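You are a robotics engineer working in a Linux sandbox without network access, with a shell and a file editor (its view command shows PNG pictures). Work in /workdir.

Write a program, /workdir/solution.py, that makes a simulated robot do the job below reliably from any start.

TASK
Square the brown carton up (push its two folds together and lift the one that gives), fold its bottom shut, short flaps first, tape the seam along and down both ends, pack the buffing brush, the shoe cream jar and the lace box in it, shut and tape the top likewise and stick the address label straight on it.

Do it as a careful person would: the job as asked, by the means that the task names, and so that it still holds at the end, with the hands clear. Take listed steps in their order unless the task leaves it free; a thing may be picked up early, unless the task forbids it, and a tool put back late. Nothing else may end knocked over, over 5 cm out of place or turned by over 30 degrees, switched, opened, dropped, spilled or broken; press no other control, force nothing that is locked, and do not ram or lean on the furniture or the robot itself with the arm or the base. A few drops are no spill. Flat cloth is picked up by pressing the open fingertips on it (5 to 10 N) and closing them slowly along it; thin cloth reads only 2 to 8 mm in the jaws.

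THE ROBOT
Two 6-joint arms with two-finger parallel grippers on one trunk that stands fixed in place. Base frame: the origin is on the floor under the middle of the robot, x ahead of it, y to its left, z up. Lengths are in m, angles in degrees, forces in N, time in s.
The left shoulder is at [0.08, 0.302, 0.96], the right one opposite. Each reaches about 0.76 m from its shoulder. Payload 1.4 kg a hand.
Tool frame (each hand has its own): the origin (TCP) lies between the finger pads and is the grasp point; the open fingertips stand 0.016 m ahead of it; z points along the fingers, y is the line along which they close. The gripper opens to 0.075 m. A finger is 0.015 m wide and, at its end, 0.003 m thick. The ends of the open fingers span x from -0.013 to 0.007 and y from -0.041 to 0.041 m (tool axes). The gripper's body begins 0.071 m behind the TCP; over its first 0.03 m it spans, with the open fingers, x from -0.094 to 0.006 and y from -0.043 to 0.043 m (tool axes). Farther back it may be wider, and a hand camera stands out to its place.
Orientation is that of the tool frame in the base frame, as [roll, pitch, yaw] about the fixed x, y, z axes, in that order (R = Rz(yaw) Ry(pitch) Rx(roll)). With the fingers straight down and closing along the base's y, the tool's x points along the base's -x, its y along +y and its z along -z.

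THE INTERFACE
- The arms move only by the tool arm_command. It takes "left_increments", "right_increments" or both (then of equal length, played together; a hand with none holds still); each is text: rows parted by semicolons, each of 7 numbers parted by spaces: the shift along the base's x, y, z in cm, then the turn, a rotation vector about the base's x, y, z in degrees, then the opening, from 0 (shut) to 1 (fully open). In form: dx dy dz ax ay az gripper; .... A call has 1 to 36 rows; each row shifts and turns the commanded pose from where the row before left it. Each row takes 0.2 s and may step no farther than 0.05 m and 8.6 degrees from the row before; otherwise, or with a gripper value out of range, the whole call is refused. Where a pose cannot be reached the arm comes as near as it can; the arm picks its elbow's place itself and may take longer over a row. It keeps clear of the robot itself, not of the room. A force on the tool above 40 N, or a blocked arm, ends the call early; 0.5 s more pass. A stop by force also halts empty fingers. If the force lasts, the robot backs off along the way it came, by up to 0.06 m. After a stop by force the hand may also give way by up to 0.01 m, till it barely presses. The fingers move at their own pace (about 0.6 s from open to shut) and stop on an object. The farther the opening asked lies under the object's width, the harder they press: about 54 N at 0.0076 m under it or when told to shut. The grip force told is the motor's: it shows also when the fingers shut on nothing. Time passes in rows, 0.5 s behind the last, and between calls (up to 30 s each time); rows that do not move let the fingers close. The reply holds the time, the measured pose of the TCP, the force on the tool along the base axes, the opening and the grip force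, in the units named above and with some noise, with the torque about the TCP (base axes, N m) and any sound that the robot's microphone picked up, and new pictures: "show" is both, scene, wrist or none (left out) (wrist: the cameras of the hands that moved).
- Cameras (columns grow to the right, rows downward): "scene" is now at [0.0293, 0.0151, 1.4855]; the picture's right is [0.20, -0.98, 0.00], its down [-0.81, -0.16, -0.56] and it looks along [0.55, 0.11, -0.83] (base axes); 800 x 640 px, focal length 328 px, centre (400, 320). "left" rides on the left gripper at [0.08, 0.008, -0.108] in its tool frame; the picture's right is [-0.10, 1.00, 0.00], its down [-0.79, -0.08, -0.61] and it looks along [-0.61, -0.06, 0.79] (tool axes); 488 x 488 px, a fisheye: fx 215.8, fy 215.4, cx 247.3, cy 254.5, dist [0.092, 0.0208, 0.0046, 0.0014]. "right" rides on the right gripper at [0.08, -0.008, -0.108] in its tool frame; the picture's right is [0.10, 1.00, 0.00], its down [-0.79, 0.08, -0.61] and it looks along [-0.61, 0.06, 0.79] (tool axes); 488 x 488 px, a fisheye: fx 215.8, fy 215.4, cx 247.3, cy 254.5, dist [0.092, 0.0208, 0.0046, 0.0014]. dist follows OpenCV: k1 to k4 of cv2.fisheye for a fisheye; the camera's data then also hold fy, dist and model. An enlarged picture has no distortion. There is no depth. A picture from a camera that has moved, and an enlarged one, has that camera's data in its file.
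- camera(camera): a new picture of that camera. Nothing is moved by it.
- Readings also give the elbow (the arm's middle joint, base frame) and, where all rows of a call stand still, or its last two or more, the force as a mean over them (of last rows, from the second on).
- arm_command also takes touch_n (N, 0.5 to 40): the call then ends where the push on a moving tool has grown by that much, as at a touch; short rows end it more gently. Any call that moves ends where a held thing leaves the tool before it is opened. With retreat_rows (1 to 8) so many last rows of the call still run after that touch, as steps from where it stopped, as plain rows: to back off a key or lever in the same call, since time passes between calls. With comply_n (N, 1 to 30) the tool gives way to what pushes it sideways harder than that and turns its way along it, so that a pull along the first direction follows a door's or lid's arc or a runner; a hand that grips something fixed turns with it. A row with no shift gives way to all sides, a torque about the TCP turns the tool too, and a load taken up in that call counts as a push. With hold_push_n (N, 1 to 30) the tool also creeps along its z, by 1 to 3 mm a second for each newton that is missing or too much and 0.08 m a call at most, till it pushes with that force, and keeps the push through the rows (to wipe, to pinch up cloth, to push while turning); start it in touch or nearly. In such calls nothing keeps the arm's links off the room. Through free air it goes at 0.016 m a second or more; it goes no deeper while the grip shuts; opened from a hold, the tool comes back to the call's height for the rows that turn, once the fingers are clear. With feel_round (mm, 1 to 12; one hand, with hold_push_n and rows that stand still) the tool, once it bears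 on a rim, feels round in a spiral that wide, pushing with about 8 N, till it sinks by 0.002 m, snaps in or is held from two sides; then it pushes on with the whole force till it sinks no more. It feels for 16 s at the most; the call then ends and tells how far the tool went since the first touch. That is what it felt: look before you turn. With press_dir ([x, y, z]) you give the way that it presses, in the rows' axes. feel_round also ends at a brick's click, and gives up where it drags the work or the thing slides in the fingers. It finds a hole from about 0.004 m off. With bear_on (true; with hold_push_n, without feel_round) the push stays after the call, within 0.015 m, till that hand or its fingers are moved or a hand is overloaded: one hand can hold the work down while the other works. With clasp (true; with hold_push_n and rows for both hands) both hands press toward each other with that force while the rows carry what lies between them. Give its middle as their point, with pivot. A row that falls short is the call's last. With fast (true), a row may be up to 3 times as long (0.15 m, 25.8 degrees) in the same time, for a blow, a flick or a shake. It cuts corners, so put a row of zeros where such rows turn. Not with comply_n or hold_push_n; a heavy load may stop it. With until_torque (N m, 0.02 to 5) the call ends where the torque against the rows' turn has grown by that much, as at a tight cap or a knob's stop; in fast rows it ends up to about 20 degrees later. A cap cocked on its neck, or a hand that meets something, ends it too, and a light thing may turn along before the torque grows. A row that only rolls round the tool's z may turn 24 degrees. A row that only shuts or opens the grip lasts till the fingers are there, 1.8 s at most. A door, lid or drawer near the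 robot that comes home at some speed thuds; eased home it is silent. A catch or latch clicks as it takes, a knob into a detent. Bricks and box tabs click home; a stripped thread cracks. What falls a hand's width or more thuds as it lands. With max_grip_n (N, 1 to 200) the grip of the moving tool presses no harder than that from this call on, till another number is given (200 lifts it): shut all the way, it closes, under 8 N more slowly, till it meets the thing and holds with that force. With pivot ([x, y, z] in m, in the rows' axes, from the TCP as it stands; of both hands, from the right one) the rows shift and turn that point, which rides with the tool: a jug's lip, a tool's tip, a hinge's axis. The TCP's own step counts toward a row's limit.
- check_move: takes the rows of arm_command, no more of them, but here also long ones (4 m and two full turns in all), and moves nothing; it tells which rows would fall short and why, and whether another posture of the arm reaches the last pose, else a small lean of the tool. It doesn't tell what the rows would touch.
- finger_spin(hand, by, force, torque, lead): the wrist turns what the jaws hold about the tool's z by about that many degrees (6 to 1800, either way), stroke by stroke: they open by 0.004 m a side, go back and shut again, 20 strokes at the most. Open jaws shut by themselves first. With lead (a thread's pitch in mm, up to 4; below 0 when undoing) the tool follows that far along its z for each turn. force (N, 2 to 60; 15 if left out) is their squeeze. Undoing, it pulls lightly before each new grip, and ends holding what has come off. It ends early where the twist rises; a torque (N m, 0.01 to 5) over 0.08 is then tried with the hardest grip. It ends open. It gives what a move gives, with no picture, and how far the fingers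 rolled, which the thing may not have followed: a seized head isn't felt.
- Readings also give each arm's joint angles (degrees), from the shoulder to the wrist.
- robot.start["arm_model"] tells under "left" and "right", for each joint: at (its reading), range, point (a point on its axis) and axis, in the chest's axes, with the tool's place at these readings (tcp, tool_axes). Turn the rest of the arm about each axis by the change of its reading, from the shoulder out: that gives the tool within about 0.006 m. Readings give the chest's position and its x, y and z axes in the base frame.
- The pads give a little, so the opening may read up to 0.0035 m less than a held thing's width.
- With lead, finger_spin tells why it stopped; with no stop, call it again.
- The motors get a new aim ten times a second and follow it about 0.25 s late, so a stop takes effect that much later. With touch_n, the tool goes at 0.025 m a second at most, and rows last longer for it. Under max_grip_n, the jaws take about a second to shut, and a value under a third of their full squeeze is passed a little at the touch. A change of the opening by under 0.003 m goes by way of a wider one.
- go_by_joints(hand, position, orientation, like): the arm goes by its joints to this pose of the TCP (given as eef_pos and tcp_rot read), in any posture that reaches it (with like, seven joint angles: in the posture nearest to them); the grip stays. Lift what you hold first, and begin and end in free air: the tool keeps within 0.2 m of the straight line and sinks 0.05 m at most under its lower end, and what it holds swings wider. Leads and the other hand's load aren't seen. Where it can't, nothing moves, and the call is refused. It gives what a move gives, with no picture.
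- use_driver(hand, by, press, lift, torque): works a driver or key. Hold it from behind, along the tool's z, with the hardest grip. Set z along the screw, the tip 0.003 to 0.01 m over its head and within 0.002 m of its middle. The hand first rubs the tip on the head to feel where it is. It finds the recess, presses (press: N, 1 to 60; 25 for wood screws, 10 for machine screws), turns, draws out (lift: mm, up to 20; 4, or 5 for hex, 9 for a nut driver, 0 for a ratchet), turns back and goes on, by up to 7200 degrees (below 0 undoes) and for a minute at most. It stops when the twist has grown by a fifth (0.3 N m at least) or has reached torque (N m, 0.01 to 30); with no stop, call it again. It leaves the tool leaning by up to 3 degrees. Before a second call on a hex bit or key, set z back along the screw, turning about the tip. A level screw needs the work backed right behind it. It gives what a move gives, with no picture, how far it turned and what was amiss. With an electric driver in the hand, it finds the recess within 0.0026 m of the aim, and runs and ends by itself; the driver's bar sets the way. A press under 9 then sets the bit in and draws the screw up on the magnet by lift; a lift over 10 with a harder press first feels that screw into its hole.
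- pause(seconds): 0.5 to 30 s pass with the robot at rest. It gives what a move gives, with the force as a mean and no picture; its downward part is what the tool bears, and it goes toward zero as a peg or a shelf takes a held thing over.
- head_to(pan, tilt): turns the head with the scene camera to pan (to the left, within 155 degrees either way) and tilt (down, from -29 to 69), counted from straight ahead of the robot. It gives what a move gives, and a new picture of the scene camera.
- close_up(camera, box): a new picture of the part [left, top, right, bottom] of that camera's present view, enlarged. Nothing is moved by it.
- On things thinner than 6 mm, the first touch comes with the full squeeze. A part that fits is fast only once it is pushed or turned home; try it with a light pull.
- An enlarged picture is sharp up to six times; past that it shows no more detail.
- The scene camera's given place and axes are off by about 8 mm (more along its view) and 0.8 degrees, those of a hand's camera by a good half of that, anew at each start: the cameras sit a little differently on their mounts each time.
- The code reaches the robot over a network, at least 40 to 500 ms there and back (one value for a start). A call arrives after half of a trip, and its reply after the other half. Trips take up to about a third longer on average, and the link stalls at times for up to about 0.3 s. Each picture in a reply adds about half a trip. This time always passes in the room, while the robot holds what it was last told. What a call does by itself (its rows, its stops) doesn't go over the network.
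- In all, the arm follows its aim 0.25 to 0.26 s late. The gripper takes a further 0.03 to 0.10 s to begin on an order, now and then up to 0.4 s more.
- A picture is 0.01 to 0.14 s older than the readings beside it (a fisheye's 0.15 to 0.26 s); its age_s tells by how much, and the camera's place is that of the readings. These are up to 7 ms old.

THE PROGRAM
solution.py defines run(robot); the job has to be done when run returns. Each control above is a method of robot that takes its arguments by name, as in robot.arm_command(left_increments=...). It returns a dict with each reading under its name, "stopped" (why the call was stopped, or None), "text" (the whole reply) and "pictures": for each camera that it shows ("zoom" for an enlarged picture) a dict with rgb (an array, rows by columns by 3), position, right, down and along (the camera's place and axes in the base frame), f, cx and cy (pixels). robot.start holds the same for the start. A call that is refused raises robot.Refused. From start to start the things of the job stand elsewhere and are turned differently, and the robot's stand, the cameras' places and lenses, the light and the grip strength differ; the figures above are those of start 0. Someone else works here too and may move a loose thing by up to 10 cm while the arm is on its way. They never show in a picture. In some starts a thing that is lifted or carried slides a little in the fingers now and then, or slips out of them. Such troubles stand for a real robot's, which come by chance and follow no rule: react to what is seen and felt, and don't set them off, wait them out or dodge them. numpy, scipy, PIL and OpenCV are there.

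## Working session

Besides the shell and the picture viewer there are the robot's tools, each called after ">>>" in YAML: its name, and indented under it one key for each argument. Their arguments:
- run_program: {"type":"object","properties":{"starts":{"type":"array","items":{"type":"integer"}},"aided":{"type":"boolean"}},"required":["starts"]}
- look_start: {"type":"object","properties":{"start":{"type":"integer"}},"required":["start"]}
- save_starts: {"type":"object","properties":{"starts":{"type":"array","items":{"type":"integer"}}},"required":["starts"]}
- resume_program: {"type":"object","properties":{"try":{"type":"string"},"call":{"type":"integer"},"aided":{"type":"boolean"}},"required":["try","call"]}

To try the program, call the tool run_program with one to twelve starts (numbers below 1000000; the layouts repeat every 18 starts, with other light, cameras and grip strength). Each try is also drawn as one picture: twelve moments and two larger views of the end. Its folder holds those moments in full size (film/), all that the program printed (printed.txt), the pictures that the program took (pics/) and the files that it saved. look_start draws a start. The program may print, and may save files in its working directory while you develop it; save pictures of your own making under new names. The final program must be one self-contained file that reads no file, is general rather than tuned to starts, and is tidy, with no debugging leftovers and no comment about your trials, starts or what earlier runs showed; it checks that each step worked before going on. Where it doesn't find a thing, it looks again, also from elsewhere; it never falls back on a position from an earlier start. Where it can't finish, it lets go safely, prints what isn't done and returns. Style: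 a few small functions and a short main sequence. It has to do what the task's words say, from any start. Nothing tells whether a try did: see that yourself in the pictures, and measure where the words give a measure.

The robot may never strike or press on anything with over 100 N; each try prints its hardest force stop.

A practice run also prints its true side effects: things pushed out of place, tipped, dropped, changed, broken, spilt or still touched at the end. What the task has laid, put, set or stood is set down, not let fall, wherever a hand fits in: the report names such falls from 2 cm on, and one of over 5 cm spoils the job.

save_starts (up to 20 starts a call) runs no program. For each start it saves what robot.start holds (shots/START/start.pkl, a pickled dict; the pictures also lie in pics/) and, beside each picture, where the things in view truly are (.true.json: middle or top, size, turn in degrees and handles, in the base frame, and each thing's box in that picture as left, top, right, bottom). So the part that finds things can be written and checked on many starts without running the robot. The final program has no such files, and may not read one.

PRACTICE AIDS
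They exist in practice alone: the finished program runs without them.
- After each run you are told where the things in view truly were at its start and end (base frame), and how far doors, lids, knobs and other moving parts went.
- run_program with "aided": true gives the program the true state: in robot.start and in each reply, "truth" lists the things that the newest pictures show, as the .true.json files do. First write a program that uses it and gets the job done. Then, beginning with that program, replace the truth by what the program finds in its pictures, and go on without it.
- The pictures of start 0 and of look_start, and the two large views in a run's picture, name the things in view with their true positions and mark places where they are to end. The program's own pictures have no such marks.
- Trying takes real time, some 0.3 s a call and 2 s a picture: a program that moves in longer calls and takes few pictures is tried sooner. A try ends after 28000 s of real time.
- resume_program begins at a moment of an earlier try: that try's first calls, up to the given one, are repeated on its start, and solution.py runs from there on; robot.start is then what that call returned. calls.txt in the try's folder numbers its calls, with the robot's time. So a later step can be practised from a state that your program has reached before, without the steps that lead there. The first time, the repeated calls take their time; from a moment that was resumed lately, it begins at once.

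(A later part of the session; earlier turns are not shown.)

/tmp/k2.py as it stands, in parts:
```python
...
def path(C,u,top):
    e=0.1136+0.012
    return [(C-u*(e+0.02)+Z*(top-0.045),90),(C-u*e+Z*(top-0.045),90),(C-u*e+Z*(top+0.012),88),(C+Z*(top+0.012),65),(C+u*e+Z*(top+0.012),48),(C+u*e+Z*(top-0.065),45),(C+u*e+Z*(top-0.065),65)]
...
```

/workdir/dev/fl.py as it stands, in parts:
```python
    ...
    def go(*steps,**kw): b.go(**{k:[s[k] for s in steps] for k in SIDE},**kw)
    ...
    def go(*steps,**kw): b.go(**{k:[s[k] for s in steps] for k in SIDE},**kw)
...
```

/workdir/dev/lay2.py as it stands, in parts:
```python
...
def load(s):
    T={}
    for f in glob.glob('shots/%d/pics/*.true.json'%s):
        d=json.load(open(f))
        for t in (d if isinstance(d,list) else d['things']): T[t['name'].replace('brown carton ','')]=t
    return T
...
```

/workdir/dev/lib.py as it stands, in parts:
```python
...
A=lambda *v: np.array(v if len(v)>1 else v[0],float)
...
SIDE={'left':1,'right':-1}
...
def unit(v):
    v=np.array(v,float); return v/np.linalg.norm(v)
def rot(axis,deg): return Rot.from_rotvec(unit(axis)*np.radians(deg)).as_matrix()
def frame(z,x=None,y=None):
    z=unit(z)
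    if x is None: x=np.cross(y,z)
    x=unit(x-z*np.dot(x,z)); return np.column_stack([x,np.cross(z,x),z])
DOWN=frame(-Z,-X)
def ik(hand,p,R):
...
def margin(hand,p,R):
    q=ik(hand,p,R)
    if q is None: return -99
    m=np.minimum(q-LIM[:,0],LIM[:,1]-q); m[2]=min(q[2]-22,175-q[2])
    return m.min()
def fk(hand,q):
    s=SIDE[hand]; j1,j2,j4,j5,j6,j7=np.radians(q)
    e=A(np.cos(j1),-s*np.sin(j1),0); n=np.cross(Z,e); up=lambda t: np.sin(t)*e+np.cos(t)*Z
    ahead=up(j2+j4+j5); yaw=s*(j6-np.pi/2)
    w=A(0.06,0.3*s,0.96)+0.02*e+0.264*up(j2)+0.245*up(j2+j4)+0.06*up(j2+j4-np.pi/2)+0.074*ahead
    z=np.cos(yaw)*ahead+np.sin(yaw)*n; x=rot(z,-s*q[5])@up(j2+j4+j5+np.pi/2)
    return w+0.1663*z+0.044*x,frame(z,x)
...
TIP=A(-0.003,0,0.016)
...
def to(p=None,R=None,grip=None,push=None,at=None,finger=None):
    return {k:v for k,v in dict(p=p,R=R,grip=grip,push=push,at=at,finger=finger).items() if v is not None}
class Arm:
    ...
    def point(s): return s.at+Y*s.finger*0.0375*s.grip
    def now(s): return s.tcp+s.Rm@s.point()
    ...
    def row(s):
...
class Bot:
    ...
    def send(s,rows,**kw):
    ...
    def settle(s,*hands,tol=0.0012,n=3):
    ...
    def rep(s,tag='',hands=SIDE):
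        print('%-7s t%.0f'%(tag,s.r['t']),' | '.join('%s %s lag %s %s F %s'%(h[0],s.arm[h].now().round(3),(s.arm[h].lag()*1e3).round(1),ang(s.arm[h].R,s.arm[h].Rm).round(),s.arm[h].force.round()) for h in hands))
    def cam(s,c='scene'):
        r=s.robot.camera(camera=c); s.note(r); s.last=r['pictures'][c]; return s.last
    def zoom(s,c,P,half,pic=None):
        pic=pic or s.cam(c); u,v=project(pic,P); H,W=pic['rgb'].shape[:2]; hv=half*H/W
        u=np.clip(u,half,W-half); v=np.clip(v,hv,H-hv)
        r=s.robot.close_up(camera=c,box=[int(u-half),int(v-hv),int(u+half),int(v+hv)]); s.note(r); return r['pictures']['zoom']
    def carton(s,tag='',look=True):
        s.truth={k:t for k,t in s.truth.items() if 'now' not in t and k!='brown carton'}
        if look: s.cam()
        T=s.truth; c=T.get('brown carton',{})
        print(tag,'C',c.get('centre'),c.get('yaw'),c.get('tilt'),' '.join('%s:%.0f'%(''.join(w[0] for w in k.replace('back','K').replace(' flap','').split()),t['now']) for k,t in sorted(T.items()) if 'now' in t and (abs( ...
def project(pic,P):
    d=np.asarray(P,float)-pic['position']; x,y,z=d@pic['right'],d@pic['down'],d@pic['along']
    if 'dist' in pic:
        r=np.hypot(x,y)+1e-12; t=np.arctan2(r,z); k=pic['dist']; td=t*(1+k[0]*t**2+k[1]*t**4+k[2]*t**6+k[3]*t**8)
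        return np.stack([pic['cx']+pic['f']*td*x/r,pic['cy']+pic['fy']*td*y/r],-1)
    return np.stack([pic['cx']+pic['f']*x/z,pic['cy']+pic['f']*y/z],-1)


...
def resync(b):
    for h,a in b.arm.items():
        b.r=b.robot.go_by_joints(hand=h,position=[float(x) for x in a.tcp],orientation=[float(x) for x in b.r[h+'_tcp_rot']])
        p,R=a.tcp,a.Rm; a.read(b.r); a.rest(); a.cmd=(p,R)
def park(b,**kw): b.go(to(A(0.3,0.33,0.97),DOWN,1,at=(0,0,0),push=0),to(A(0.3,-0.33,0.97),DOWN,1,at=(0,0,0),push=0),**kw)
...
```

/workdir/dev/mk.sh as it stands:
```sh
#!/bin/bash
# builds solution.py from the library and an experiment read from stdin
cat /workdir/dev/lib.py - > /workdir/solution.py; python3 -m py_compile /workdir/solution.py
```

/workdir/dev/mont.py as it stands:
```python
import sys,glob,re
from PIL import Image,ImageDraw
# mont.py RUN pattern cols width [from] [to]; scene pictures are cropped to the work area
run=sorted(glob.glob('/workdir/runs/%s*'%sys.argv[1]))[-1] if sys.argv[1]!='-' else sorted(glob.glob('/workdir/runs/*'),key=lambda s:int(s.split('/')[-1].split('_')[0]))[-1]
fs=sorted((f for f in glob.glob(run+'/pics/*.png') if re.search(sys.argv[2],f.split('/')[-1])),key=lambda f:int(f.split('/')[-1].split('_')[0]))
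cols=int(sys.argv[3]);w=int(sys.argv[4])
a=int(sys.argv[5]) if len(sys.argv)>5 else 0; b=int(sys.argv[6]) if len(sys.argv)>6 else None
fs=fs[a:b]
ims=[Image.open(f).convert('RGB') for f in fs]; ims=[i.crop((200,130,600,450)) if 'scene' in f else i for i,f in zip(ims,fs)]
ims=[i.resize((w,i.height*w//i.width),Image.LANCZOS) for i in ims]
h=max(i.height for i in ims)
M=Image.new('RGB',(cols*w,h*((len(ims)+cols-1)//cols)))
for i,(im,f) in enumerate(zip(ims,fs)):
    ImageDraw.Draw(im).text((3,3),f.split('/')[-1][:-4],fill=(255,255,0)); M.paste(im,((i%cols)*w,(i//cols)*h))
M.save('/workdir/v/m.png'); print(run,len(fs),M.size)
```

View /workdir/v/a.png

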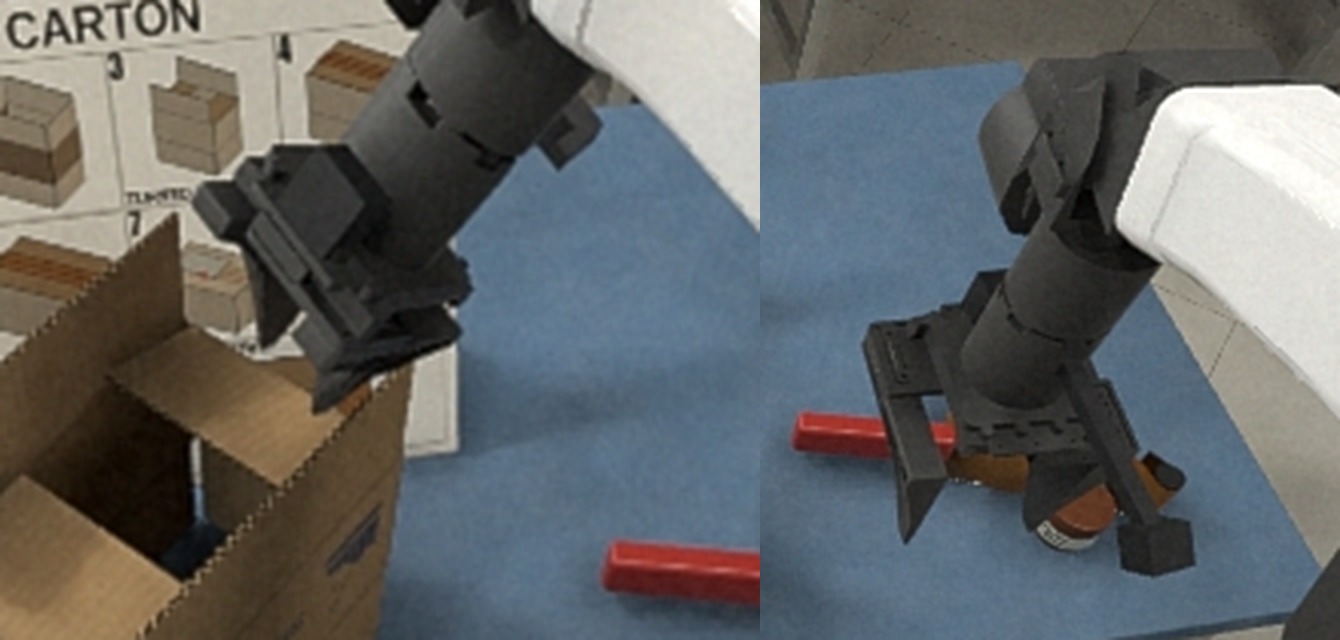

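```bash
cd /workdir; cat > dev/lf.py <<'E'
def aim(az,el,roll=0): return rot(Z,az)@rot(Y,el)@rot(X,roll)@frame(X,-Z)
def stand_pose(b):
    b.carton('look'); T=b.truth
    p,q=A(T['left wall']['centre']),A(T['right wall']['centre']); d=(p-q)*np.sign(p[1]-q[1]); return (p+q)/2+Z*0.0505,np.degrees(np.arctan2(-d[0],d[1]))
def pinch(c,yaw,s,th=0,out=0,grip=None,push=0):
    F=rot(Z,yaw); Q=rot(Y,-s*th); R=F@Q@aim(-90,35)
    return to(c+F@(X*s*0.0765+Q@A(0,0.085,0.052))-R[:,2]*out,R,grip,push=-Z*push,at=(0,0,0))
def on_flap(c,yaw,s,th,r,l,off=0):
    return c+rot(Z,yaw)@(X*s*0.0765+rot(Y,-s*th)@A(s*(0.004+off),l,r))
def longs(b,xy,yaw):
    c0,yaw0=stand_pose(b); c=A(*xy,c0[2]); F=rot(Z,yaw); L,R=b.L,b.R
    b.go([pinch(c0,yaw0,1,0,0.07,0.5),pinch(c0,yaw0,1)],w=70); b.settle('left',n=1); b.go(to(grip=0)); b.rep('pinch',['left'])
    b.go([pinch(c0+(c-c0)*t,yaw0+(yaw-yaw0)*t,1) for t in(0.33,0.66,1)],v=0.08,w=20); b.settle('left',n=1)
    b.go(pinch(c,yaw,1,push=3)); stand_pose(b)
    def heel(up,N=0,back=0): return to(c+F@A(-0.02,0.066-back,up),F@aim(90,49,180),0,at=TIP,push=-Z*N)
    b.go(right=[heel(0.1,0,0.05),heel(0.09),heel(0.04)],w=70); b.settle('right',n=1); b.go(right=[heel(0.02,2),heel(-0.003,5)],v=0.06); b.carton('heel'); b.rep()
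    for th in(15,30,42): b.go(pinch(c,yaw,1,th,push=6),w=20); b.carton('roll%d'%th); b.rep()
    b.zoom('scene',c,90,b.last)
    b.go(right=[heel(0.03),heel(0.09),heel(0.1,0,0.1)],v=0.1); b.go(pinch(c,yaw,1,60,push=6),w=20); b.carton('roll60'); b.rep()
    def press(th,N=0,off=0): return to(on_flap(c,yaw,1,th,0.042,-0.06,off),F@aim(40,62,40),0,at=TIP,push=-Z*N)
    b.go(right=[press(50,0,0.04),press(55,0,0.01)],w=70); b.settle('right',n=1); b.go(right=press(60,5),v=0.05); b.carton('press'); b.rep()
    b.go(pinch(c,yaw,1,60,0,0.15)); b.go(pinch(c,yaw,1,60,0.05),v=0.08); b.carton('let go')
    b.go(right=[press(75,8),press(90,12)],v=0.05); b.carton('far'); b.rep()
    b.go([pinch(c,yaw,1,30,0.09,0.5),pinch(c,yaw,-1,0,0.07),pinch(c,yaw,-1)],w=70); b.settle('left',n=1); b.go(to(grip=0))
    for th in(15,35,55): b.go(pinch(c,yaw,-1,th,push=4),w=20); b.carton('roll%d'%th); b.rep()
    b.go([pinch(c,yaw,-1,th) for th in(40,20)],w=30); b.go(to(grip=0.4)); b.go(pinch(c,yaw,-1,20,0.07),v=0.1); b.carton('let go')
    T=F@aim(-90,45); f=-1 if T[:,1]@F@X>0 else 1
    def hook(th,N=0,off=0,l=0.085): return to(on_flap(c,yaw,-1,th,0.054,l,off),T,0.6,at=TIP,finger=f,push=-Z*N)
    b.go([hook(5,0,0.015,0.15),hook(5,0,0.015)],w=70); b.settle('left',n=1); b.rep('by')
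    b.go([hook(20),hook(30,1),hook(45,3),hook(60,5),hook(75,6),hook(90,8),hook(90,18)],v=0.05); b.carton('held'); b.rep()
    b.go(right=[press(90),press(90,0,0.08),to(A(0.35,-0.33,1.0),DOWN,1,at=(0,0,0))],w=70); b.carton('alone'); b.rep(); b.zoom('scene',c,90,b.last)
E
(cat dev/lf.py; cat <<'E'
def run(robot):
    b=Bot(robot); resync(b); longs(b,(0.43,-0.06),27)
E
) | dev/mk.sh
```

```text
(no output)
```

>>> resume_program:
  try: "033_start14"
  call: 104
  aided: true

```text
start 14: the program crashed; ended at 200 s after 24 calls; force stops 1, the hardest at 45 N; side effects: care carton back bottom is still touched; picture: runs/038_start14/film.png
truly, at the start (base frame, m): buffing brush middle [0.392, 0.166, 0.757], turned -3.0 degrees; brown carton inside top [0.372, -0.023, 0.818], turned -85.0 degrees; shoe cream jar middle [0.402, -0.534, 0.76], turned -166.0 degrees; lace box middle [0.396, 0.291, 0.752], turned 132.0 degrees; address label middle [0.518, 0.237, 0.815], turned -98.0 degrees; brown carton back bottom flap middle [0.341, -0.176, 0.751], turned to 0.0 degrees (shut 90.0, open 0.0); brown carton front bottom flap middle [0.328, -0.027, 0.742], turned to 0.0 degrees (shut 90.0, open 0.0); brown carton left bottom flap middle [0.329, 0.009, 0.748], turned to 0.0 degrees (shut 90.0, open 0.0); brown carton back wall middle [0.429, -0.169, 0.751], turned to 178.0 degrees (shut 90.0, open 0.0); brown carton left wall middle [0.413, 0.016, 0.748], turned to 2.0 degrees (shut 90.0, open 0.0); brown carton back top flap middle [0.518, -0.161, 0.751], turned to 0.0 degrees (shut 90.0, open 0.0); brown carton front top flap middle [0.505, -0.012, 0.742], turned to 0.0 degrees (shut 90.0, open 0.0); brown carton left top flap middle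 [0.498, 0.023, 0.748], turned to 0.0 degrees (shut 90.0, open 0.0); label feeder middle [0.543, 0.233, 0.777], turned -98.0 degrees; red tape gun middle [0.556, -0.381, 0.769], turned 8.0 degrees; leaflet middle [0.736, -0.05, 0.873], turned -89.0 degrees
truly, at the end (base frame, m): brown carton middle [0.484, -0.015, 0.79], turned -45.0 degrees; buffing brush middle [0.359, 0.426, 0.757], turned -6.0 degrees; shoe cream jar middle [0.401, -0.534, 0.76], turned -166.0 degrees; lace box middle [0.396, 0.291, 0.752], turned 132.0 degrees; address label middle [0.516, 0.245, 0.815], turned -102.0 degrees; brown carton back bottom flap middle [0.481, -0.047, 0.967], turned to -5.4 degrees (shut 90.0, open 0.0); brown carton left bottom flap middle [0.42, 0.013, 0.886], turned to 73.9 degrees (shut 90.0, open 0.0); brown carton back wall middle [0.536, 0.012, 0.931], turned to 92.9 degrees (shut 90.0, open 0.0); brown carton left wall middle [0.431, 0.078, 0.869], turned to 87.1 degrees (shut 90.0, open 0.0); brown carton right bottom flap middle [0.526, -0.096, 0.879], turned to 68.5 degrees (shut 90.0, open 0.0); brown carton front bottom flap middle [0.427, -0.075, 0.821], turned to -1.6 degrees (shut 90.0, open 0.0); brown carton back top flap middle [0.593, 0.072, 0.898], turned to 0.8 degrees (shut 90.0, open 0.0); brown carton right wall middle [0.589, -0.08, 0.852], turned to 87.1 degrees (shut 90.0, open 0.0); brown carton left top flap middle [0.483, 0.137, 0.838], turned to -3.7 degrees (shut 90.0, open 0.0); brown carton front top flap middle [0.541, 0.046, 0.76], turned to 5.1 degrees (shut 90.0, open 0.0); brown carton right top flap middle [0.642, -0.022, 0.821], turned to 1.4 degrees (shut 90.0, open 0.0)
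truly, parts that move: brown carton back bottom flap turns from 90 (shut) to 0 (open) degrees: 0 at the start, -5.4 to 10.6 on the way, -5.4 at the end; brown carton front bottom flap turns from 90 (shut) to 0 (open) degrees: 0 at the start, -1.6 to 2.4 on the way, -1.6 at the end; brown carton left bottom flap turns from 90 (shut) to 0 (open) degrees: 0 at the start, 0 to 76.7 on the way, 73.9 at the end; brown carton back wall turns from 90 (shut) to 0 (open) degrees: 178 at the start, 89.6 to 178 on the way, 92.9 at the end; brown carton left wall turns from 90 (shut) to 0 (open) degrees: 2 at the start, 2 to 90.4 on the way, 87.1 at the end; brown carton back top flap turns from 90 (shut) to 0 (open) degrees: 0 at the start, 0 to 1.4 on the way, 0.8 at the end; brown carton front top flap turns from 90 (shut) to 0 (open) degrees: 0 at the start, -0.4 to 14.3 on the way, 5.1 at the end; brown carton left top flap turns from 90 (shut) to 0 (open) degrees: 0 at the start, -6.7 to 0.9 on the way, -3.7 at the end
5 N (the readings are from after the stop); the commanded pose is now the measured one']
heel C [0.386, -0.079, 0.866] -62.0 90 Kb:5 Kt:1 Kw:91 lb:75 lw:89 rb:69 rw:89
        t186 l [0.47  0.063 0.968] lag [0. 0. 0.] [0. 0. 0.] F [-0.  0.  2.] | r [ 0.397 -0.005  0.998] lag [0. 0. 0.] [0. 0. 0.] F [ 3. -1.  7.]
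roll15 C [0.355, -0.091, 0.865] -67.0 86 Kb:9 Kw:90 fb:2 ft:12 lb:75 lw:90 rb:70 rw:90
        t188 l [0.439 0.044 0.973] lag [ 8.3  0.8 -6.1] [ 2. -3. -1.] F [ 4.  0. 10.] | r [ 0.397 -0.005  0.997] lag [-0.3  0.4  1.4] [ 0.  0. -0.] F [-0. -1.  2.]
roll30 C [0.338, -0.101, 0.864] -69.0 81 Kb:10 Kw:90 fb:1 ft:14 lb:75 lt:-4 lw:90 rb:70 rw:90
        t190 l [0.418 0.027 0.98 ] lag [ 18.6  11.3 -18.5] [ 7. -7.  0.] F [-1.  3. 22.] | r [ 0.397 -0.005  0.997] lag [-0.1  0.5  1.8] [ 0.  0. -0.] F [0. 0. 2.]
roll42 C [0.341, -0.109, 0.859] -67.0 80 Kb:10 Kw:90 fb:1 ft:14 lb:76 lt:-7 lw:90 rb:71 rw:90
        t192 l [0.418 0.017 0.977] lag [ 10.6  17.3 -22. ] [ 9. -5.  1.] F [-4.  6. 22.] | r [ 0.396 -0.007  0.994] lag [1.2 1.8 3.9] [ 1. -0. -0.] F [-0. -1.  2.]
!! limit right [19. 38. 61. 88. 50. 80.] [ 0.3898 -0.0251  1.0082]
   >> t199 ['stopped in row 5 (left hand): the arm was blocked (hand on something outside); the commanded pose is now the measured one']
roll60 C [0.484, -0.015, 0.79] -45.0 22 Kb:-5 Kw:93 fb:-2 ft:5 lb:74 lt:-4 lw:87 rb:68 rt:1 rw:87
        t199 l [0.418 0.004 0.983] lag [0. 0. 0.] [0. 0. 0.] F [ 1. -0. -2.] | r [ 0.478 -0.094  0.995] lag [0. 0. 0.] [0. 0. 0.] F [-2.  0. -1.]
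Traceback (most recent call last):
  File "solution.py", line 210, in run
    b=Bot(robot); resync(b); longs(b,(0.43,-0.06),27)
                             ~~~~~^^^^^^^^^^^^^^^^^^^
  File "solution.py", line 198, in longs
    b.go(right=[press(50,0,0.04),press(55,0,0.01)],w=70); b.settle('right',n=1); b.go(right=press(60,5),v=0.05); b.carton('press'); b.rep()
    ~~~~^^^^^^^^^^^^^^^^^^^^^^^^^^^^^^^^^^^^^^^^^^^^^^^^
  File "solution.py", line 110, in go
    rows[h].append(a.row())
                   ~~~~~^^
  File "solution.py", line 78, in row
    if q is None: raise RuntimeError('%s out of reach %s'%(s.hand,s.p))
                  ^^^^^^^^^^^^^^^^^^^^^^^^^^^^^^^^^^^^^^^^^^^^^^^^^^^^^
RuntimeError: right out of reach [ 0.4906 -0.0902  0.99  ]
```

```bash
cd /workdir; head -6 runs/038_start14/printed.txt; python3 dev/mont.py 038 'zoom|scene' 4 400 1 9
```

```text
look C [0.34, -0.02, 0.866] -98.0 90 fb:-1 lb:75 lw:87 rb:69 rw:87
!! limit left [ 12.  60.  16. 100.  35. -84.] [0.511  0.0964 1.0087]
pinch   t173 l [0.502 0.041 0.966] lag [ 0.7 -1.2  2.8] [-0. -0. -0.] F [ 6. -2.  1.]
look C [0.358, -0.086, 0.867] -67.0 90 Kb:3 Kw:92 fb:-1 lb:75 lw:88 rb:69 rw:88
!! limit right [ 4. 23. 79. 90. 78. 26.] [ 0.3424 -0.2268  0.9747]
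   >> t186 ['stopped in row 4 (right hand): the force on the tool passed its limit at 45 N (the readings are from after the stop); the commanded pose is now the measured one']
/workdir/runs/038_start14 8 (1600, 640)
```

View /workdir/v/m.png

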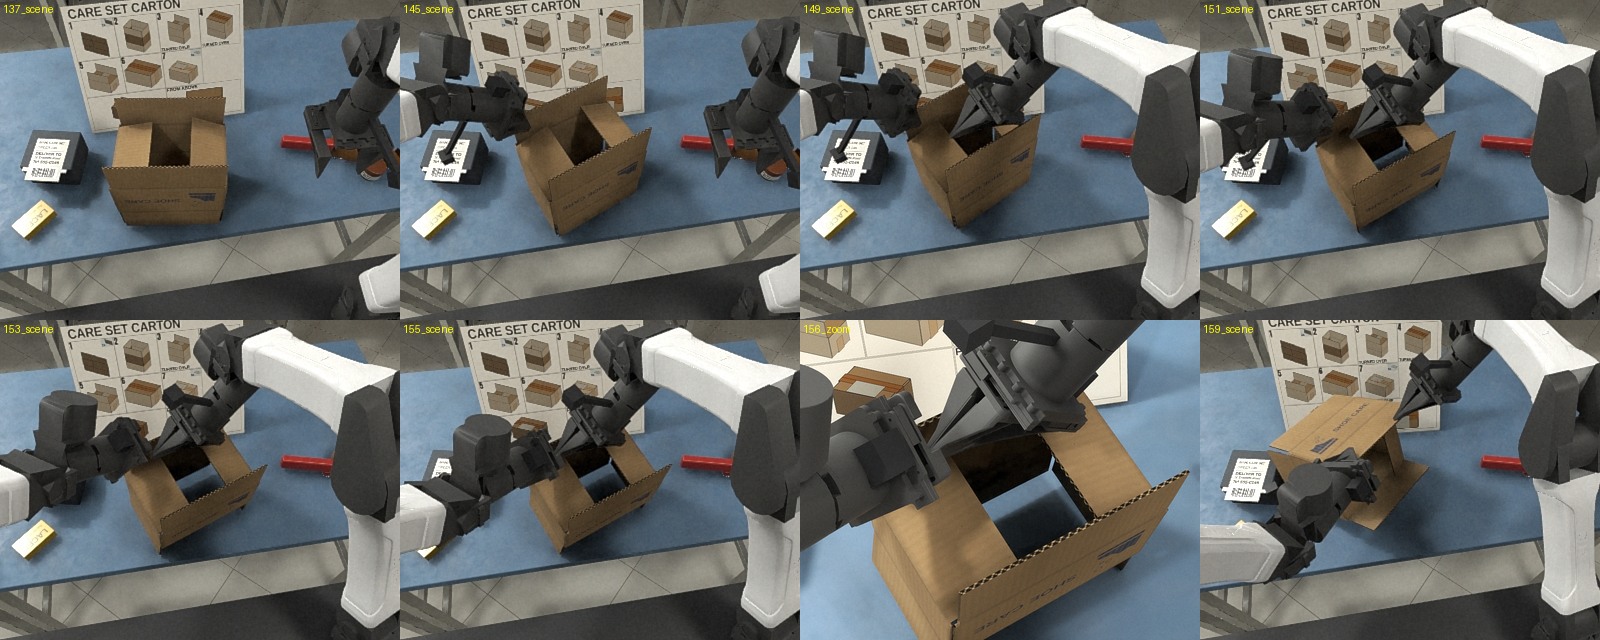

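```bash
cd /workdir; (cat <<'E'
def run(robot):
    import pickle
    b=Bot(robot); resync(b); pic=b.cam(); cam=A(pic['position']); out=[]
    for k,(p,az,el,roll,grip) in enumerate(((A(0.42,-0.1,1.1),30,-10,180,0),(A(0.42,-0.1,1.1),30,-10,180,1),(A(0.42,-0.1,1.1),60,0,100,0),(A(0.42,-0.1,1.1),30,-20,90,0))):
        mid=p; view=unit(mid-cam)
        z=unit(np.cross(view,X)); z=z*np.sign(z[1]); z=unit(z+0.6*(np.cross(view,z)*np.sign(np.cross(view,z)[0])))
        R=frame(z,view) if k<2 else frame(z,y=view*(1 if k==2 else -1))
        q=mid+z*0.07
        print(k,margin('right',q,R))
        if margin('right',q,R)<0: continue
        b.go(right=[to(b.R.now()+Z*0.02*(k==0)),to(q,R,grip,at=(0,0,0))],w=50); b.settle('right',n=1)
        z=b.zoom('scene',mid+R@A(-0.03,0,0),95); out.append((z,b.R.tcp,b.R.Rm))
    pickle.dump(out,open('shape.pkl','wb'))
E
) | dev/mk.sh
```

```text
(no output)
```

>>> resume_program:
  try: "033_start14"
  call: 104
  aided: true

```text
start 14: the program ran to its end; ended at 184 s after 14 calls; force stops 0; side effects: none; picture: runs/039_start14/film.png
truly, at the start (base frame, m): buffing brush middle [0.392, 0.166, 0.757], turned -3.0 degrees; brown carton inside top [0.372, -0.023, 0.818], turned -85.0 degrees; shoe cream jar middle [0.402, -0.534, 0.76], turned -166.0 degrees; lace box middle [0.396, 0.291, 0.752], turned 132.0 degrees; address label middle [0.518, 0.237, 0.815], turned -98.0 degrees; brown carton back bottom flap middle [0.341, -0.176, 0.751], turned to 0.0 degrees (shut 90.0, open 0.0); brown carton front bottom flap middle [0.328, -0.027, 0.742], turned to 0.0 degrees (shut 90.0, open 0.0); brown carton left bottom flap middle [0.329, 0.009, 0.748], turned to 0.0 degrees (shut 90.0, open 0.0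); brown carton back wall middle [0.429, -0.169, 0.751], turned to 178.0 degrees (shut 90.0, open 0.0); brown carton left wall middle [0.413, 0.016, 0.748], turned to 2.0 degrees (shut 90.0, open 0.0); brown carton back top flap middle [0.518, -0.161, 0.751], turned to 0.0 degrees (shut 90.0, open 0.0); brown carton front top flap middle [0.505, -0.012, 0.742], turned to 0.0 degrees (shut 90.0, open 0.0); brown carton left top flap middle [0.498, 0.023, 0.748], turned to 0.0 degrees (shut 90.0, open 0.0); label feeder middle [0.543, 0.233, 0.777], turned -98.0 degrees; red tape gun middle [0.556, -0.381, 0.769], turned 8.0 degrees; leaflet middle [0.736, -0.05, 0.873], turned -89.0 degrees
truly, at the end (base frame, m): brown carton middle [0.34, -0.02, 0.866], turned -98.0 degrees; buffing brush middle [0.359, 0.426, 0.757], turned -6.0 degrees; brown carton inside top [0.416, -0.03, 0.911], turned -98.0 degrees; shoe cream jar middle [0.401, -0.534, 0.76], turned -166.0 degrees; lace box middle [0.396, 0.291, 0.752], turned 132.0 degrees; address label middle [0.516, 0.245, 0.815], turned -102.0 degrees; brown carton back bottom flap middle [0.491, -0.047, 0.955], turned to -0.2 degrees (shut 90.0, open 0.0); brown carton front bottom flap middle [0.339, -0.02, 0.955], turned to -1.3 degrees (shut 90.0, open 0.0); brown carton right bottom flap middle [0.407, -0.109, 0.927], turned to 69.2 degrees (shut 90.0, open 0.0); brown carton left bottom flap middle [0.425, 0.041, 0.923], turned to 74.7 degrees (shut 90.0, open 0.0); brown carton back wall middle [0.491, -0.047, 0.866], turned to 92.6 degrees (shut 90.0, open 0.0); brown carton right wall middle [0.4, -0.145, 0.866], turned to 87.4 degrees (shut 90.0, open 0.0); brown carton left wall middle [0.431, 0.077, 0.866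], turned to 87.4 degrees (shut 90.0, open 0.0); label feeder middle [0.542, 0.239, 0.777], turned -102.0 degrees; brown carton left top flap middle [0.431, 0.076, 0.782], turned to 0.9 degrees (shut 90.0, open 0.0); brown carton back top flap middle [0.491, -0.047, 0.778], turned to 0.7 degrees (shut 90.0, open 0.0)
truly, parts that move: brown carton back bottom flap turns from 90 (shut) to 0 (open) degrees: 0 at the start, -0.2 to 0 on the way, -0.2 at the end; brown carton front bottom flap turns from 90 (shut) to 0 (open) degrees: 0 at the start, -1.3 to 0 on the way, -1.3 at the end; brown carton left bottom flap turns from 90 (shut) to 0 (open) degrees: 0 at the start, 0 to 74.7 on the way, 74.7 at the end; brown carton back wall turns from 90 (shut) to 0 (open) degrees: 178 at the start, 92.6 to 178 on the way, 92.6 at the end; brown carton left wall turns from 90 (shut) to 0 (open) degrees: 2 at the start, 2 to 87.4 on the way, 87.4 at the end; brown carton back top flap turns from 90 (shut) to 0 (open) degrees: 0 at the start, 0 to 0.7 on the way, 0.7 at the end; brown carton front top flap turns from 90 (shut) to 0 (open) degrees: 0 at the start, 0 to 0 on the way, 0 at the end; brown carton left top flap turns from 90 (shut) to 0 (open) degrees: 0 at the start, 0 to 0.9 on the way, 0.9 at the end
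0 30.27220664716807
1 30.27220664716807
2 -8.67581662488847
3 29.369112031389612
```

```bash
cd /workdir; cat > /tmp/t2.py <<'E'
import sys,pickle; sys.path.insert(0,'/workdir/dev')
from lib import *
out=pickle.load(open('runs/039_start14/shape.pkl','rb')); ims=[]
for k,(z,p,R) in enumerate(out):
    im=np.ascontiguousarray((255*(z['rgb']/255.)**0.6).astype(np.uint8)[...,::-1])
    def line(a,b,c):
        u=project(z,np.array([p+R@A(a),p+R@A(b)])).astype(int); cv2.line(im,tuple(map(int,u[0])),tuple(map(int,u[1])),c,1)
    xs,ys,zs=(-0.094,0.006),(-0.043,0.043),(-0.071,-0.101)
    for y in ys:
        for w in zs: line((xs[0],y,w),(xs[1],y,w),(0,255,0))
    for x in xs:
        for w in zs: line((x,ys[0],w),(x,ys[1],w),(0,255,0))
        for y in ys: line((x,y,zs[0]),(x,y,zs[1]),(0,255,0))
    line((0,0,0),(0,0,0.016),(0,0,255)); line((0,0,0),(0.02,0,0),(255,0,0))
    ims.append(cv2.resize(im,(640,512),interpolation=cv2.INTER_AREA))
cv2.imwrite('v/a.png',np.hstack(ims))
E
python3 /tmp/t2.py
```

```text
(no output)
```

View /workdir/v/a.png

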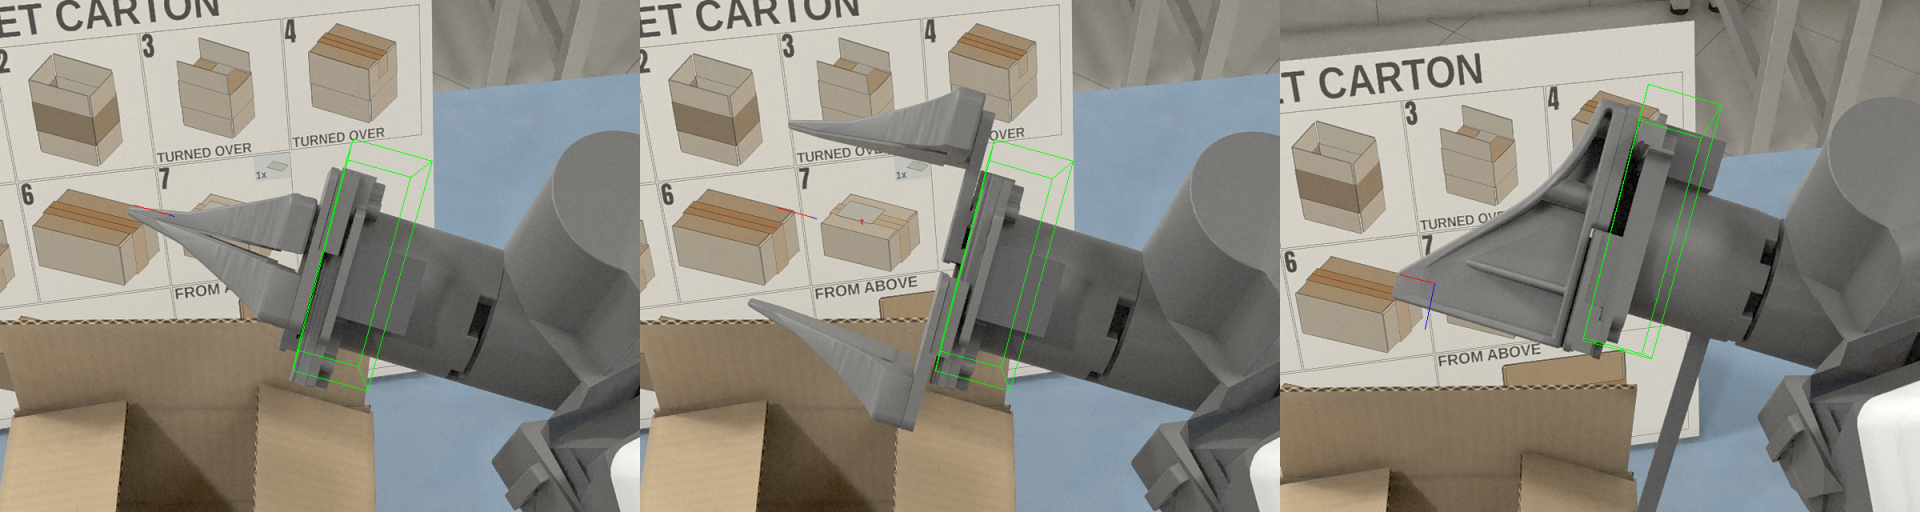

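```bash
cd /workdir; cat > dev/lf.py <<'E'
def aim(az,el,roll=0): return rot(Z,az)@rot(Y,el)@rot(X,roll)@frame(X,-Z)
def stand_pose(b):
    b.carton('look'); T=b.truth
    p,q=A(T['left wall']['centre']),A(T['right wall']['centre']); d=(p-q)*np.sign(p[1]-q[1]); return (p+q)/2+Z*0.0505,np.degrees(np.arctan2(-d[0],d[1]))
def short(b,h,force=5,stop=14):
    c,yaw=stand_pose(b); F=rot(Z,yaw); s=SIDE[h]; o=F@Y*s; H=c-Z*0.004+o*0.1117; g='right' if s>0 else 'left'
    def step(th,N=0,V=0,off=0,up=0):
        t=np.radians(th); e=np.cos(t)*Z-o*np.sin(t); n=o*np.cos(t)+Z*np.sin(t)
        return {h:to(H+e*0.056+n*(0.004+off)+Z*up,F@aim(-s*90,np.interp(th,(0,60,120),(35,50,72))),0,at=TIP,push=-n*N-Z*V),
                g:to(c-Z*(0.016-up)-o*(0.1157+off*(th<10)+0.015*(th>95)),F@aim(s*90,35),0,at=TIP,push=o*N*max(np.cos(t),0))}
    def go(*steps,**kw): b.go(**{k:[s[k] for s in steps] for k in SIDE},**kw)
    go(step(0,off=0.04),step(0,off=0.012),w=70); b.settle('left','right',n=1); b.rep('by')
    go(step(0),step(5,force,1.5),step(15,force,1.5),*[step(t,force*0.8,1.5) for t in(30,45,60,75,90)],v=0.05); b.carton('90'); b.rep()
    go(step(105,3,3),step(120,3,4),step(138,4,6),step(138,5,stop-5),v=0.05); b.carton('most'); b.rep()
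    go(*[step(t) for t in(138,120,100,80,60)],v=0.08); go(step(50,off=0.03)); b.carton('free')
def pinch(c,yaw,s,th=0,out=0,grip=None,push=0):
    F=rot(Z,yaw); Q=rot(Y,-s*th); R=F@Q@aim(-90,35)
    return to(c+F@(X*s*0.0765+Q@A(0,0.085,0.052))-R[:,2]*out,R,grip,push=-Z*push,at=(0,0,0))
def on_flap(c,yaw,s,th,r,l,off=0):
    return c+rot(Z,yaw)@(X*s*0.0765+rot(Y,-s*th)@A(s*(0.004+off),l,r))
def longs(b,xy,yaw):
    c0,yaw0=stand_pose(b); c=A(*xy,c0[2]); F=rot(Z,yaw); L,R=b.L,b.R
    b.go([pinch(c0,yaw0,1,0,0.05,0.4),pinch(c0,yaw0,1)],to(A(0.35,-0.33,1.0),DOWN,0,at=TIP),w=70); b.settle('left',n=1); b.go(to(grip=0)); b.rep('pinch',['left'])
    b.go([pinch(c0+(c-c0)*t,yaw0+(yaw-yaw0)*t,1) for t in(0.33,0.66,1)],v=0.08,w=20); b.settle('left',n=1)
    b.go(pinch(c,yaw,1,push=3)); stand_pose(b)
    for th in(15,30,45,60): b.go(pinch(c,yaw,1,th,push=8),w=20); b.carton('roll%d'%th); b.rep('',['left'])
    b.zoom('scene',c,90,b.last)
E
(cat dev/lf.py; cat <<'E'
def run(robot):
    b=Bot(robot); resync(b); short(b,'left',stop=12); short(b,'right',stop=20); longs(b,(0.43,-0.06),27)
E
) | dev/mk.sh
```

```text
(no output)
```

>>> resume_program:
  try: "032_start14"
  call: 74
  aided: true

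```text
start 14: the program crashed; ended at 160 s after 23 calls; force stops 0; side effects: care carton left bottom is still touched; picture: runs/040_start14/film.png
truly, at the start (base frame, m): buffing brush middle [0.392, 0.166, 0.757], turned -3.0 degrees; brown carton inside top [0.372, -0.023, 0.818], turned -85.0 degrees; shoe cream jar middle [0.402, -0.534, 0.76], turned -166.0 degrees; lace box middle [0.396, 0.291, 0.752], turned 132.0 degrees; address label middle [0.518, 0.237, 0.815], turned -98.0 degrees; brown carton back bottom flap middle [0.341, -0.176, 0.751], turned to 0.0 degrees (shut 90.0, open 0.0); brown carton front bottom flap middle [0.328, -0.027, 0.742], turned to 0.0 degrees (shut 90.0, open 0.0); brown carton left bottom flap middle [0.329, 0.009, 0.748], turned to 0.0 degrees (shut 90.0, open 0.0); brown carton back wall middle [0.429, -0.169, 0.751], turned to 178.0 degrees (shut 90.0, open 0.0); brown carton left wall middle [0.413, 0.016, 0.748], turned to 2.0 degrees (shut 90.0, open 0.0); brown carton back top flap middle [0.518, -0.161, 0.751], turned to 0.0 degrees (shut 90.0, open 0.0); brown carton front top flap middle [0.505, -0.012, 0.742], turned to 0.0 degrees (shut 90.0, open 0.0); brown carton left top flap middle [0.498, 0.023, 0.748], turned to 0.0 degrees (shut 90.0, open 0.0); label feeder middle [0.543, 0.233, 0.777], turned -98.0 degrees; red tape gun middle [0.556, -0.381, 0.769], turned 8.0 degrees; leaflet middle [0.736, -0.05, 0.873], turned -89.0 degrees
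truly, at the end (base frame, m): brown carton middle [0.351, 0.119, 0.866], turned -109.0 degrees; buffing brush middle [0.359, 0.426, 0.757], turned -6.0 degrees; brown carton inside top [0.423, 0.093, 0.911], turned -109.0 degrees; shoe cream jar middle [0.401, -0.534, 0.76], turned -166.0 degrees; lace box middle [0.396, 0.291, 0.752], turned 132.0 degrees; address label middle [0.516, 0.245, 0.815], turned -102.0 degrees; brown carton left bottom flap middle [0.448, 0.165, 0.897], turned to 115.2 degrees (shut 90.0, open 0.0); brown carton left wall middle [0.46, 0.197, 0.866], turned to 88.5 degrees (shut 90.0, open 0.0); brown carton right bottom flap middle [0.392, 0.003, 0.947], turned to 27.8 degrees (shut 90.0, open 0.0); brown carton back wall middle [0.495, 0.064, 0.866], turned to 91.5 degrees (shut 90.0, open 0.0); brown carton back bottom flap middle [0.495, 0.064, 0.955], turned to 0.0 degrees (shut 90.0, open 0.0); brown carton front bottom flap middle [0.35, 0.119, 0.955], turned to -1.4 degrees (shut 90.0, open 0.0); brown carton left top flap middle [0.46, 0.197, 0.782], turned to 0.8 degrees (shut 90.0, open 0.0); brown carton right wall middle [0.386, -0.014, 0.866], turned to 88.5 degrees (shut 90.0, open 0.0); brown carton back top flap middle [0.494, 0.064, 0.778], turned to 0.7 degrees (shut 90.0, open 0.0); brown carton front top flap middle [0.351, 0.119, 0.778], turned to 0.3 degrees (shut 90.0, open 0.0)
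truly, parts that move: brown carton back bottom flap turns from 90 (shut) to 0 (open) degrees: 0 at the start, 0 to 0 on the way, 0 at the end; brown carton front bottom flap turns from 90 (shut) to 0 (open) degrees: 0 at the start, -1.5 to 0.2 on the way, -1.4 at the end; brown carton left bottom flap turns from 90 (shut) to 0 (open) degrees: 0 at the start, -0.1 to 118 on the way, 115.2 at the end; brown carton back wall turns from 90 (shut) to 0 (open) degrees: 178 at the start, 87.2 to 178 on the way, 91.5 at the end; brown carton left wall turns from 90 (shut) to 0 (open) degrees: 2 at the start, 2 to 92.8 on the way, 88.5 at the end; brown carton back top flap turns from 90 (shut) to 0 (open) degrees: 0 at the start, 0 to 1.4 on the way, 0.7 at the end; brown carton front top flap turns from 90 (shut) to 0 (open) degrees: 0 at the start, -0.3 to 1.4 on the way, 0.3 at the end; brown carton left top flap turns from 90 (shut) to 0 (open) degrees: 0 at the start, 0 to 0.9 on the way, 0.8 at the end
928] lag [ -1.9  -3.7 -11.4] [-0.  1. -0.] F [-0.  1.  8.] | r [ 0.401 -0.156  0.9  ] lag [ 0.6 -0.6  0.1] [0. 0. 0.] F [ 5. -3.  0.]
most C [0.349, 0.047, 0.867] -97.0 90 Kw:93 fb:-2 lb:60 lw:87 rw:87
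        t137 l [0.403 0.064 0.843] lag [ 17.4 -34.2  30.4] [-8. -5. -1.] F [ 3. -2.  0.] | r [ 0.4   -0.17   0.902] lag [-0.2 -0.6 -1. ] [0. 0. 0.] F [-3.  2. -1.]
free C [0.349, 0.047, 0.866] -97.0 90 Kw:93 fb:-2 lb:60 lw:87 rw:87
look C [0.349, 0.047, 0.866] -97.0 90 Kw:93 fb:-2 lb:60 lw:87 rw:87
by      t146 l [0.437 0.154 0.903] lag [ 4.4  5.7 -2.1] [ 1. -1.  0.] F [-1. -0.  2.] | r [ 0.409 -0.093  0.97 ] lag [-1.4  0.3 -1.5] [-0.  0.  0.] F [ 2. -1.  1.]
90 C [0.352, 0.127, 0.873] -111.0 90 Kw:93 fb:-1 lb:108 lw:87 rb:15 rw:87
        t150 l [0.435 0.13  0.905] lag [ 4.9 18.2 -5. ] [ 3. -0.  1.] F [ 2. -3.  0.] | r [ 0.416 -0.029  0.913] lag [1.2 7.2 3.8] [ 2. -1.  1.] F [-5. -5.  2.]
most C [0.35, 0.124, 0.866] -111.0 90 Kw:92 fb:-1 lb:113 lw:88 rb:55 rw:88
        t153 l [0.445 0.159 0.909] lag [-3.7  4.1 -9. ] [ 1.  2. -0.] F [-5. -3.  2.] | r [ 0.397 -0.069  0.852] lag [18.4 31.7 21.7] [ 6. -5.  1.] F [-3. -3.  9.]
free C [0.351, 0.119, 0.866] -109.0 90 Kw:92 fb:-1 lb:115 lw:88 rb:28 rw:88
look C [0.351, 0.119, 0.866] -109.0 90 Kw:92 fb:-1 lb:115 lw:88 rb:28 rw:88
!! limit left [   2.   51.   46.   96.   38. -109.] [0.4892 0.174  0.9522]
Traceback (most recent call last):
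  File "solution.py", line 206, in run
    b=Bot(robot); resync(b); short(b,'left',stop=12); short(b,'right',stop=20); longs(b,(0.43,-0.06),27)
                                                                                ~~~~~^^^^^^^^^^^^^^^^^^^
  File "solution.py", line 200, in longs
    b.go([pinch(c0,yaw0,1,0,0.05,0.4),pinch(c0,yaw0,1)],to(A(0.35,-0.33,1.0),DOWN,0,at=TIP),w=70); b.settle('left',n=1); b.go(to(grip=0)); b.rep('pinch',['left'])
    ~~~~^^^^^^^^^^^^^^^^^^^^^^^^^^^^^^^^^^^^^^^^^^^^^^^^^^^^^^^^^^^^^^^^^^^^^^^^^^^^^^^^^^^^^^^^^
  File "solution.py", line 110, in go
    rows[h].append(a.row())
                   ~~~~~^^
  File "solution.py", line 78, in row
    if q is None: raise RuntimeError('%s out of reach %s'%(s.hand,s.p))
                  ^^^^^^^^^^^^^^^^^^^^^^^^^^^^^^^^^^^^^^^^^^^^^^^^^^^^^
RuntimeError: left out of reach [0.513  0.1795 0.9747]
```

```bash
cd /workdir; head -4 runs/040_start14/printed.txt; python3 dev/mont.py 040 'zoom|scene' 5 320 1 11
```

```text
look C [0.336, -0.038, 0.866] -95.0 90 Kw:87 ft:1 lw:93 rw:93
by      t130 l [0.423 0.085 0.968] lag [2.3 0.9 0.7] [-0. -0.  0.] F [ 3. -1. -0.] | r [ 0.4   -0.167  0.901] lag [-0.  -0.8 -0.7] [0. 0. 0.] F [ 3. -2.  0.]
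90 C [0.34, -0.03, 0.866] -98.0 90 Kt:1 Kw:93 fb:-2 lb:92 lw:87 rw:87
        t134 l [0.42  0.018 0.928] lag [ -1.9  -3.7 -11.4] [-0.  1. -0.] F [-0.  1.  8.] | r [ 0.401 -0.156  0.9  ] lag [ 0.6 -0.6  0.1] [0. 0. 0.] F [ 5. -3.  0.]
/workdir/runs/040_start14 9 (1600, 512)
```

View /workdir/v/m.png

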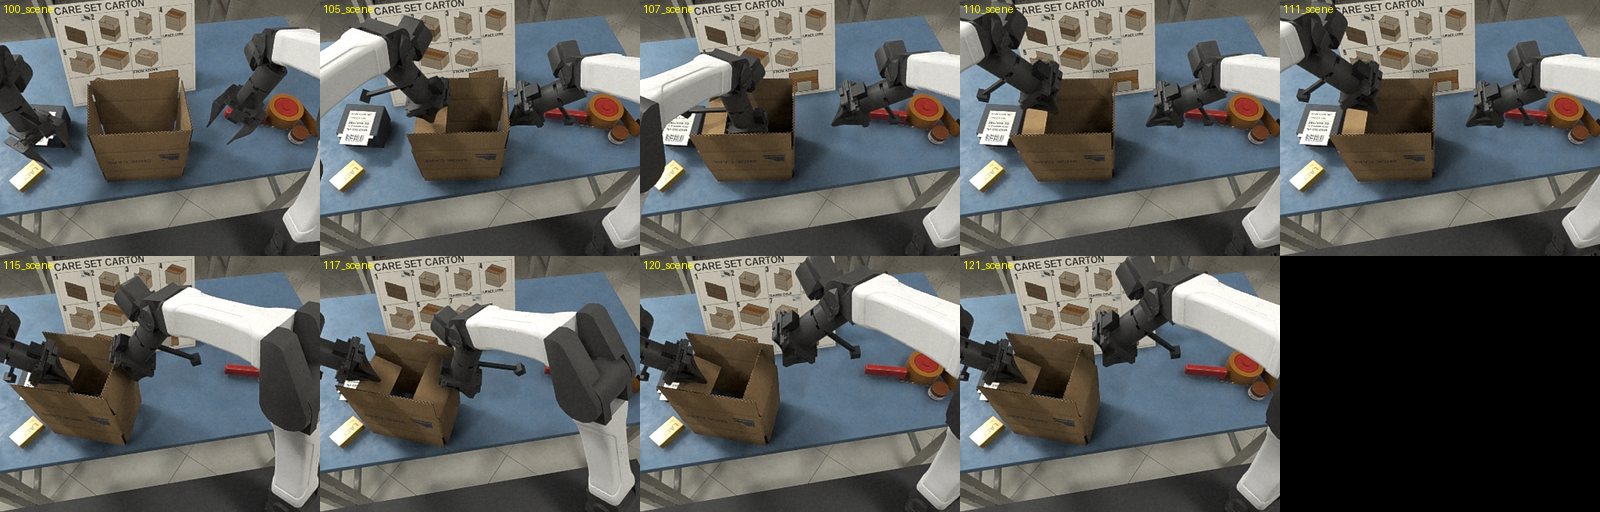

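```bash
cd /workdir; cat >> dev/lib.py <<'E'
def travel(b,h,p,R,grip=None,rate=9,**kw):
    a=b.arm[h]; q0,q1=a.q,ik(h,p-R@a.point(),R); rows=[]
    if grip is not None: a.grip=grip
    n=int(abs(q1-q0).max()/rate)+1
    for t in np.arange(1,n+1)/n:
        tcp,a.R=fk(h,q0+(q1-q0)*t); a.p=tcp+a.R@a.point(); rows.append(a.row())
    return b.send({h:rows},**kw)
E
(cat <<'E'
def run(robot):
    import pickle
    b=Bot(robot); rng=np.random.default_rng(1); park(b); pic=b.cam(); leaf=A(b.truth['leaflet']['centre']); out=[]
    def keep(kind,pic): out.append(dict(kind=kind,pic=pic,r={k:v for k,v in b.r.items() if k not in('pictures','text','truth')}))
    keep('scene',pic); keep('scene',b.zoom('scene',leaf,110,pic)); keep('scene',b.zoom('scene',A(0.45,0,0.74),130,pic))
    for h,s in SIDE.items():
        a=b.arm[h]; poses=[]
        while len(poses)<26:
            p=A(rng.uniform(0.3,0.5),s*rng.uniform(-0.08,0.3),rng.uniform(0.88,1.02))
            R=rot(Z,-s*rng.uniform(-30,110))@rot(Y,rng.uniform(10,90))@rot(X,rng.uniform(-180,180))@frame(X,-Z)
            cam=p+R@A(0.08,0,-0.108)
            if margin(h,p,R)<10 or unit(leaf-cam)@R@A(-0.61,0,0.79)<0.82 or (p+R@A(-0.044,0,-0.2))[0]<0.27: continue
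            poses.append((p,R,ik(h,p,R)))
        while poses:
            i=min(range(len(poses)),key=lambda i:abs(poses[i][2]-a.q).max()); p,R,q=poses.pop(i)
            low=min(fk(h,a.q+(q-a.q)*t)[0][2] for t in np.linspace(0,1,9)); far=max(fk(h,a.q+(q-a.q)*t)[0][0] for t in np.linspace(0,1,9))
            if low<0.86 or far>0.56: continue
            travel(b,h,p,R); r=robot.camera(camera=h); b.r={**b.r,**r}; keep(h,r['pictures'][h])
        travel(b,h,A(0.3,0.33*s,0.97),DOWN)
    pickle.dump(dict(views=out,truth=b.truth,model=robot.start['arm_model']),open('cal.pkl','wb'))
    print(len(out),list(r))
E
) | dev/mk.sh
```

```text
(no output)
```

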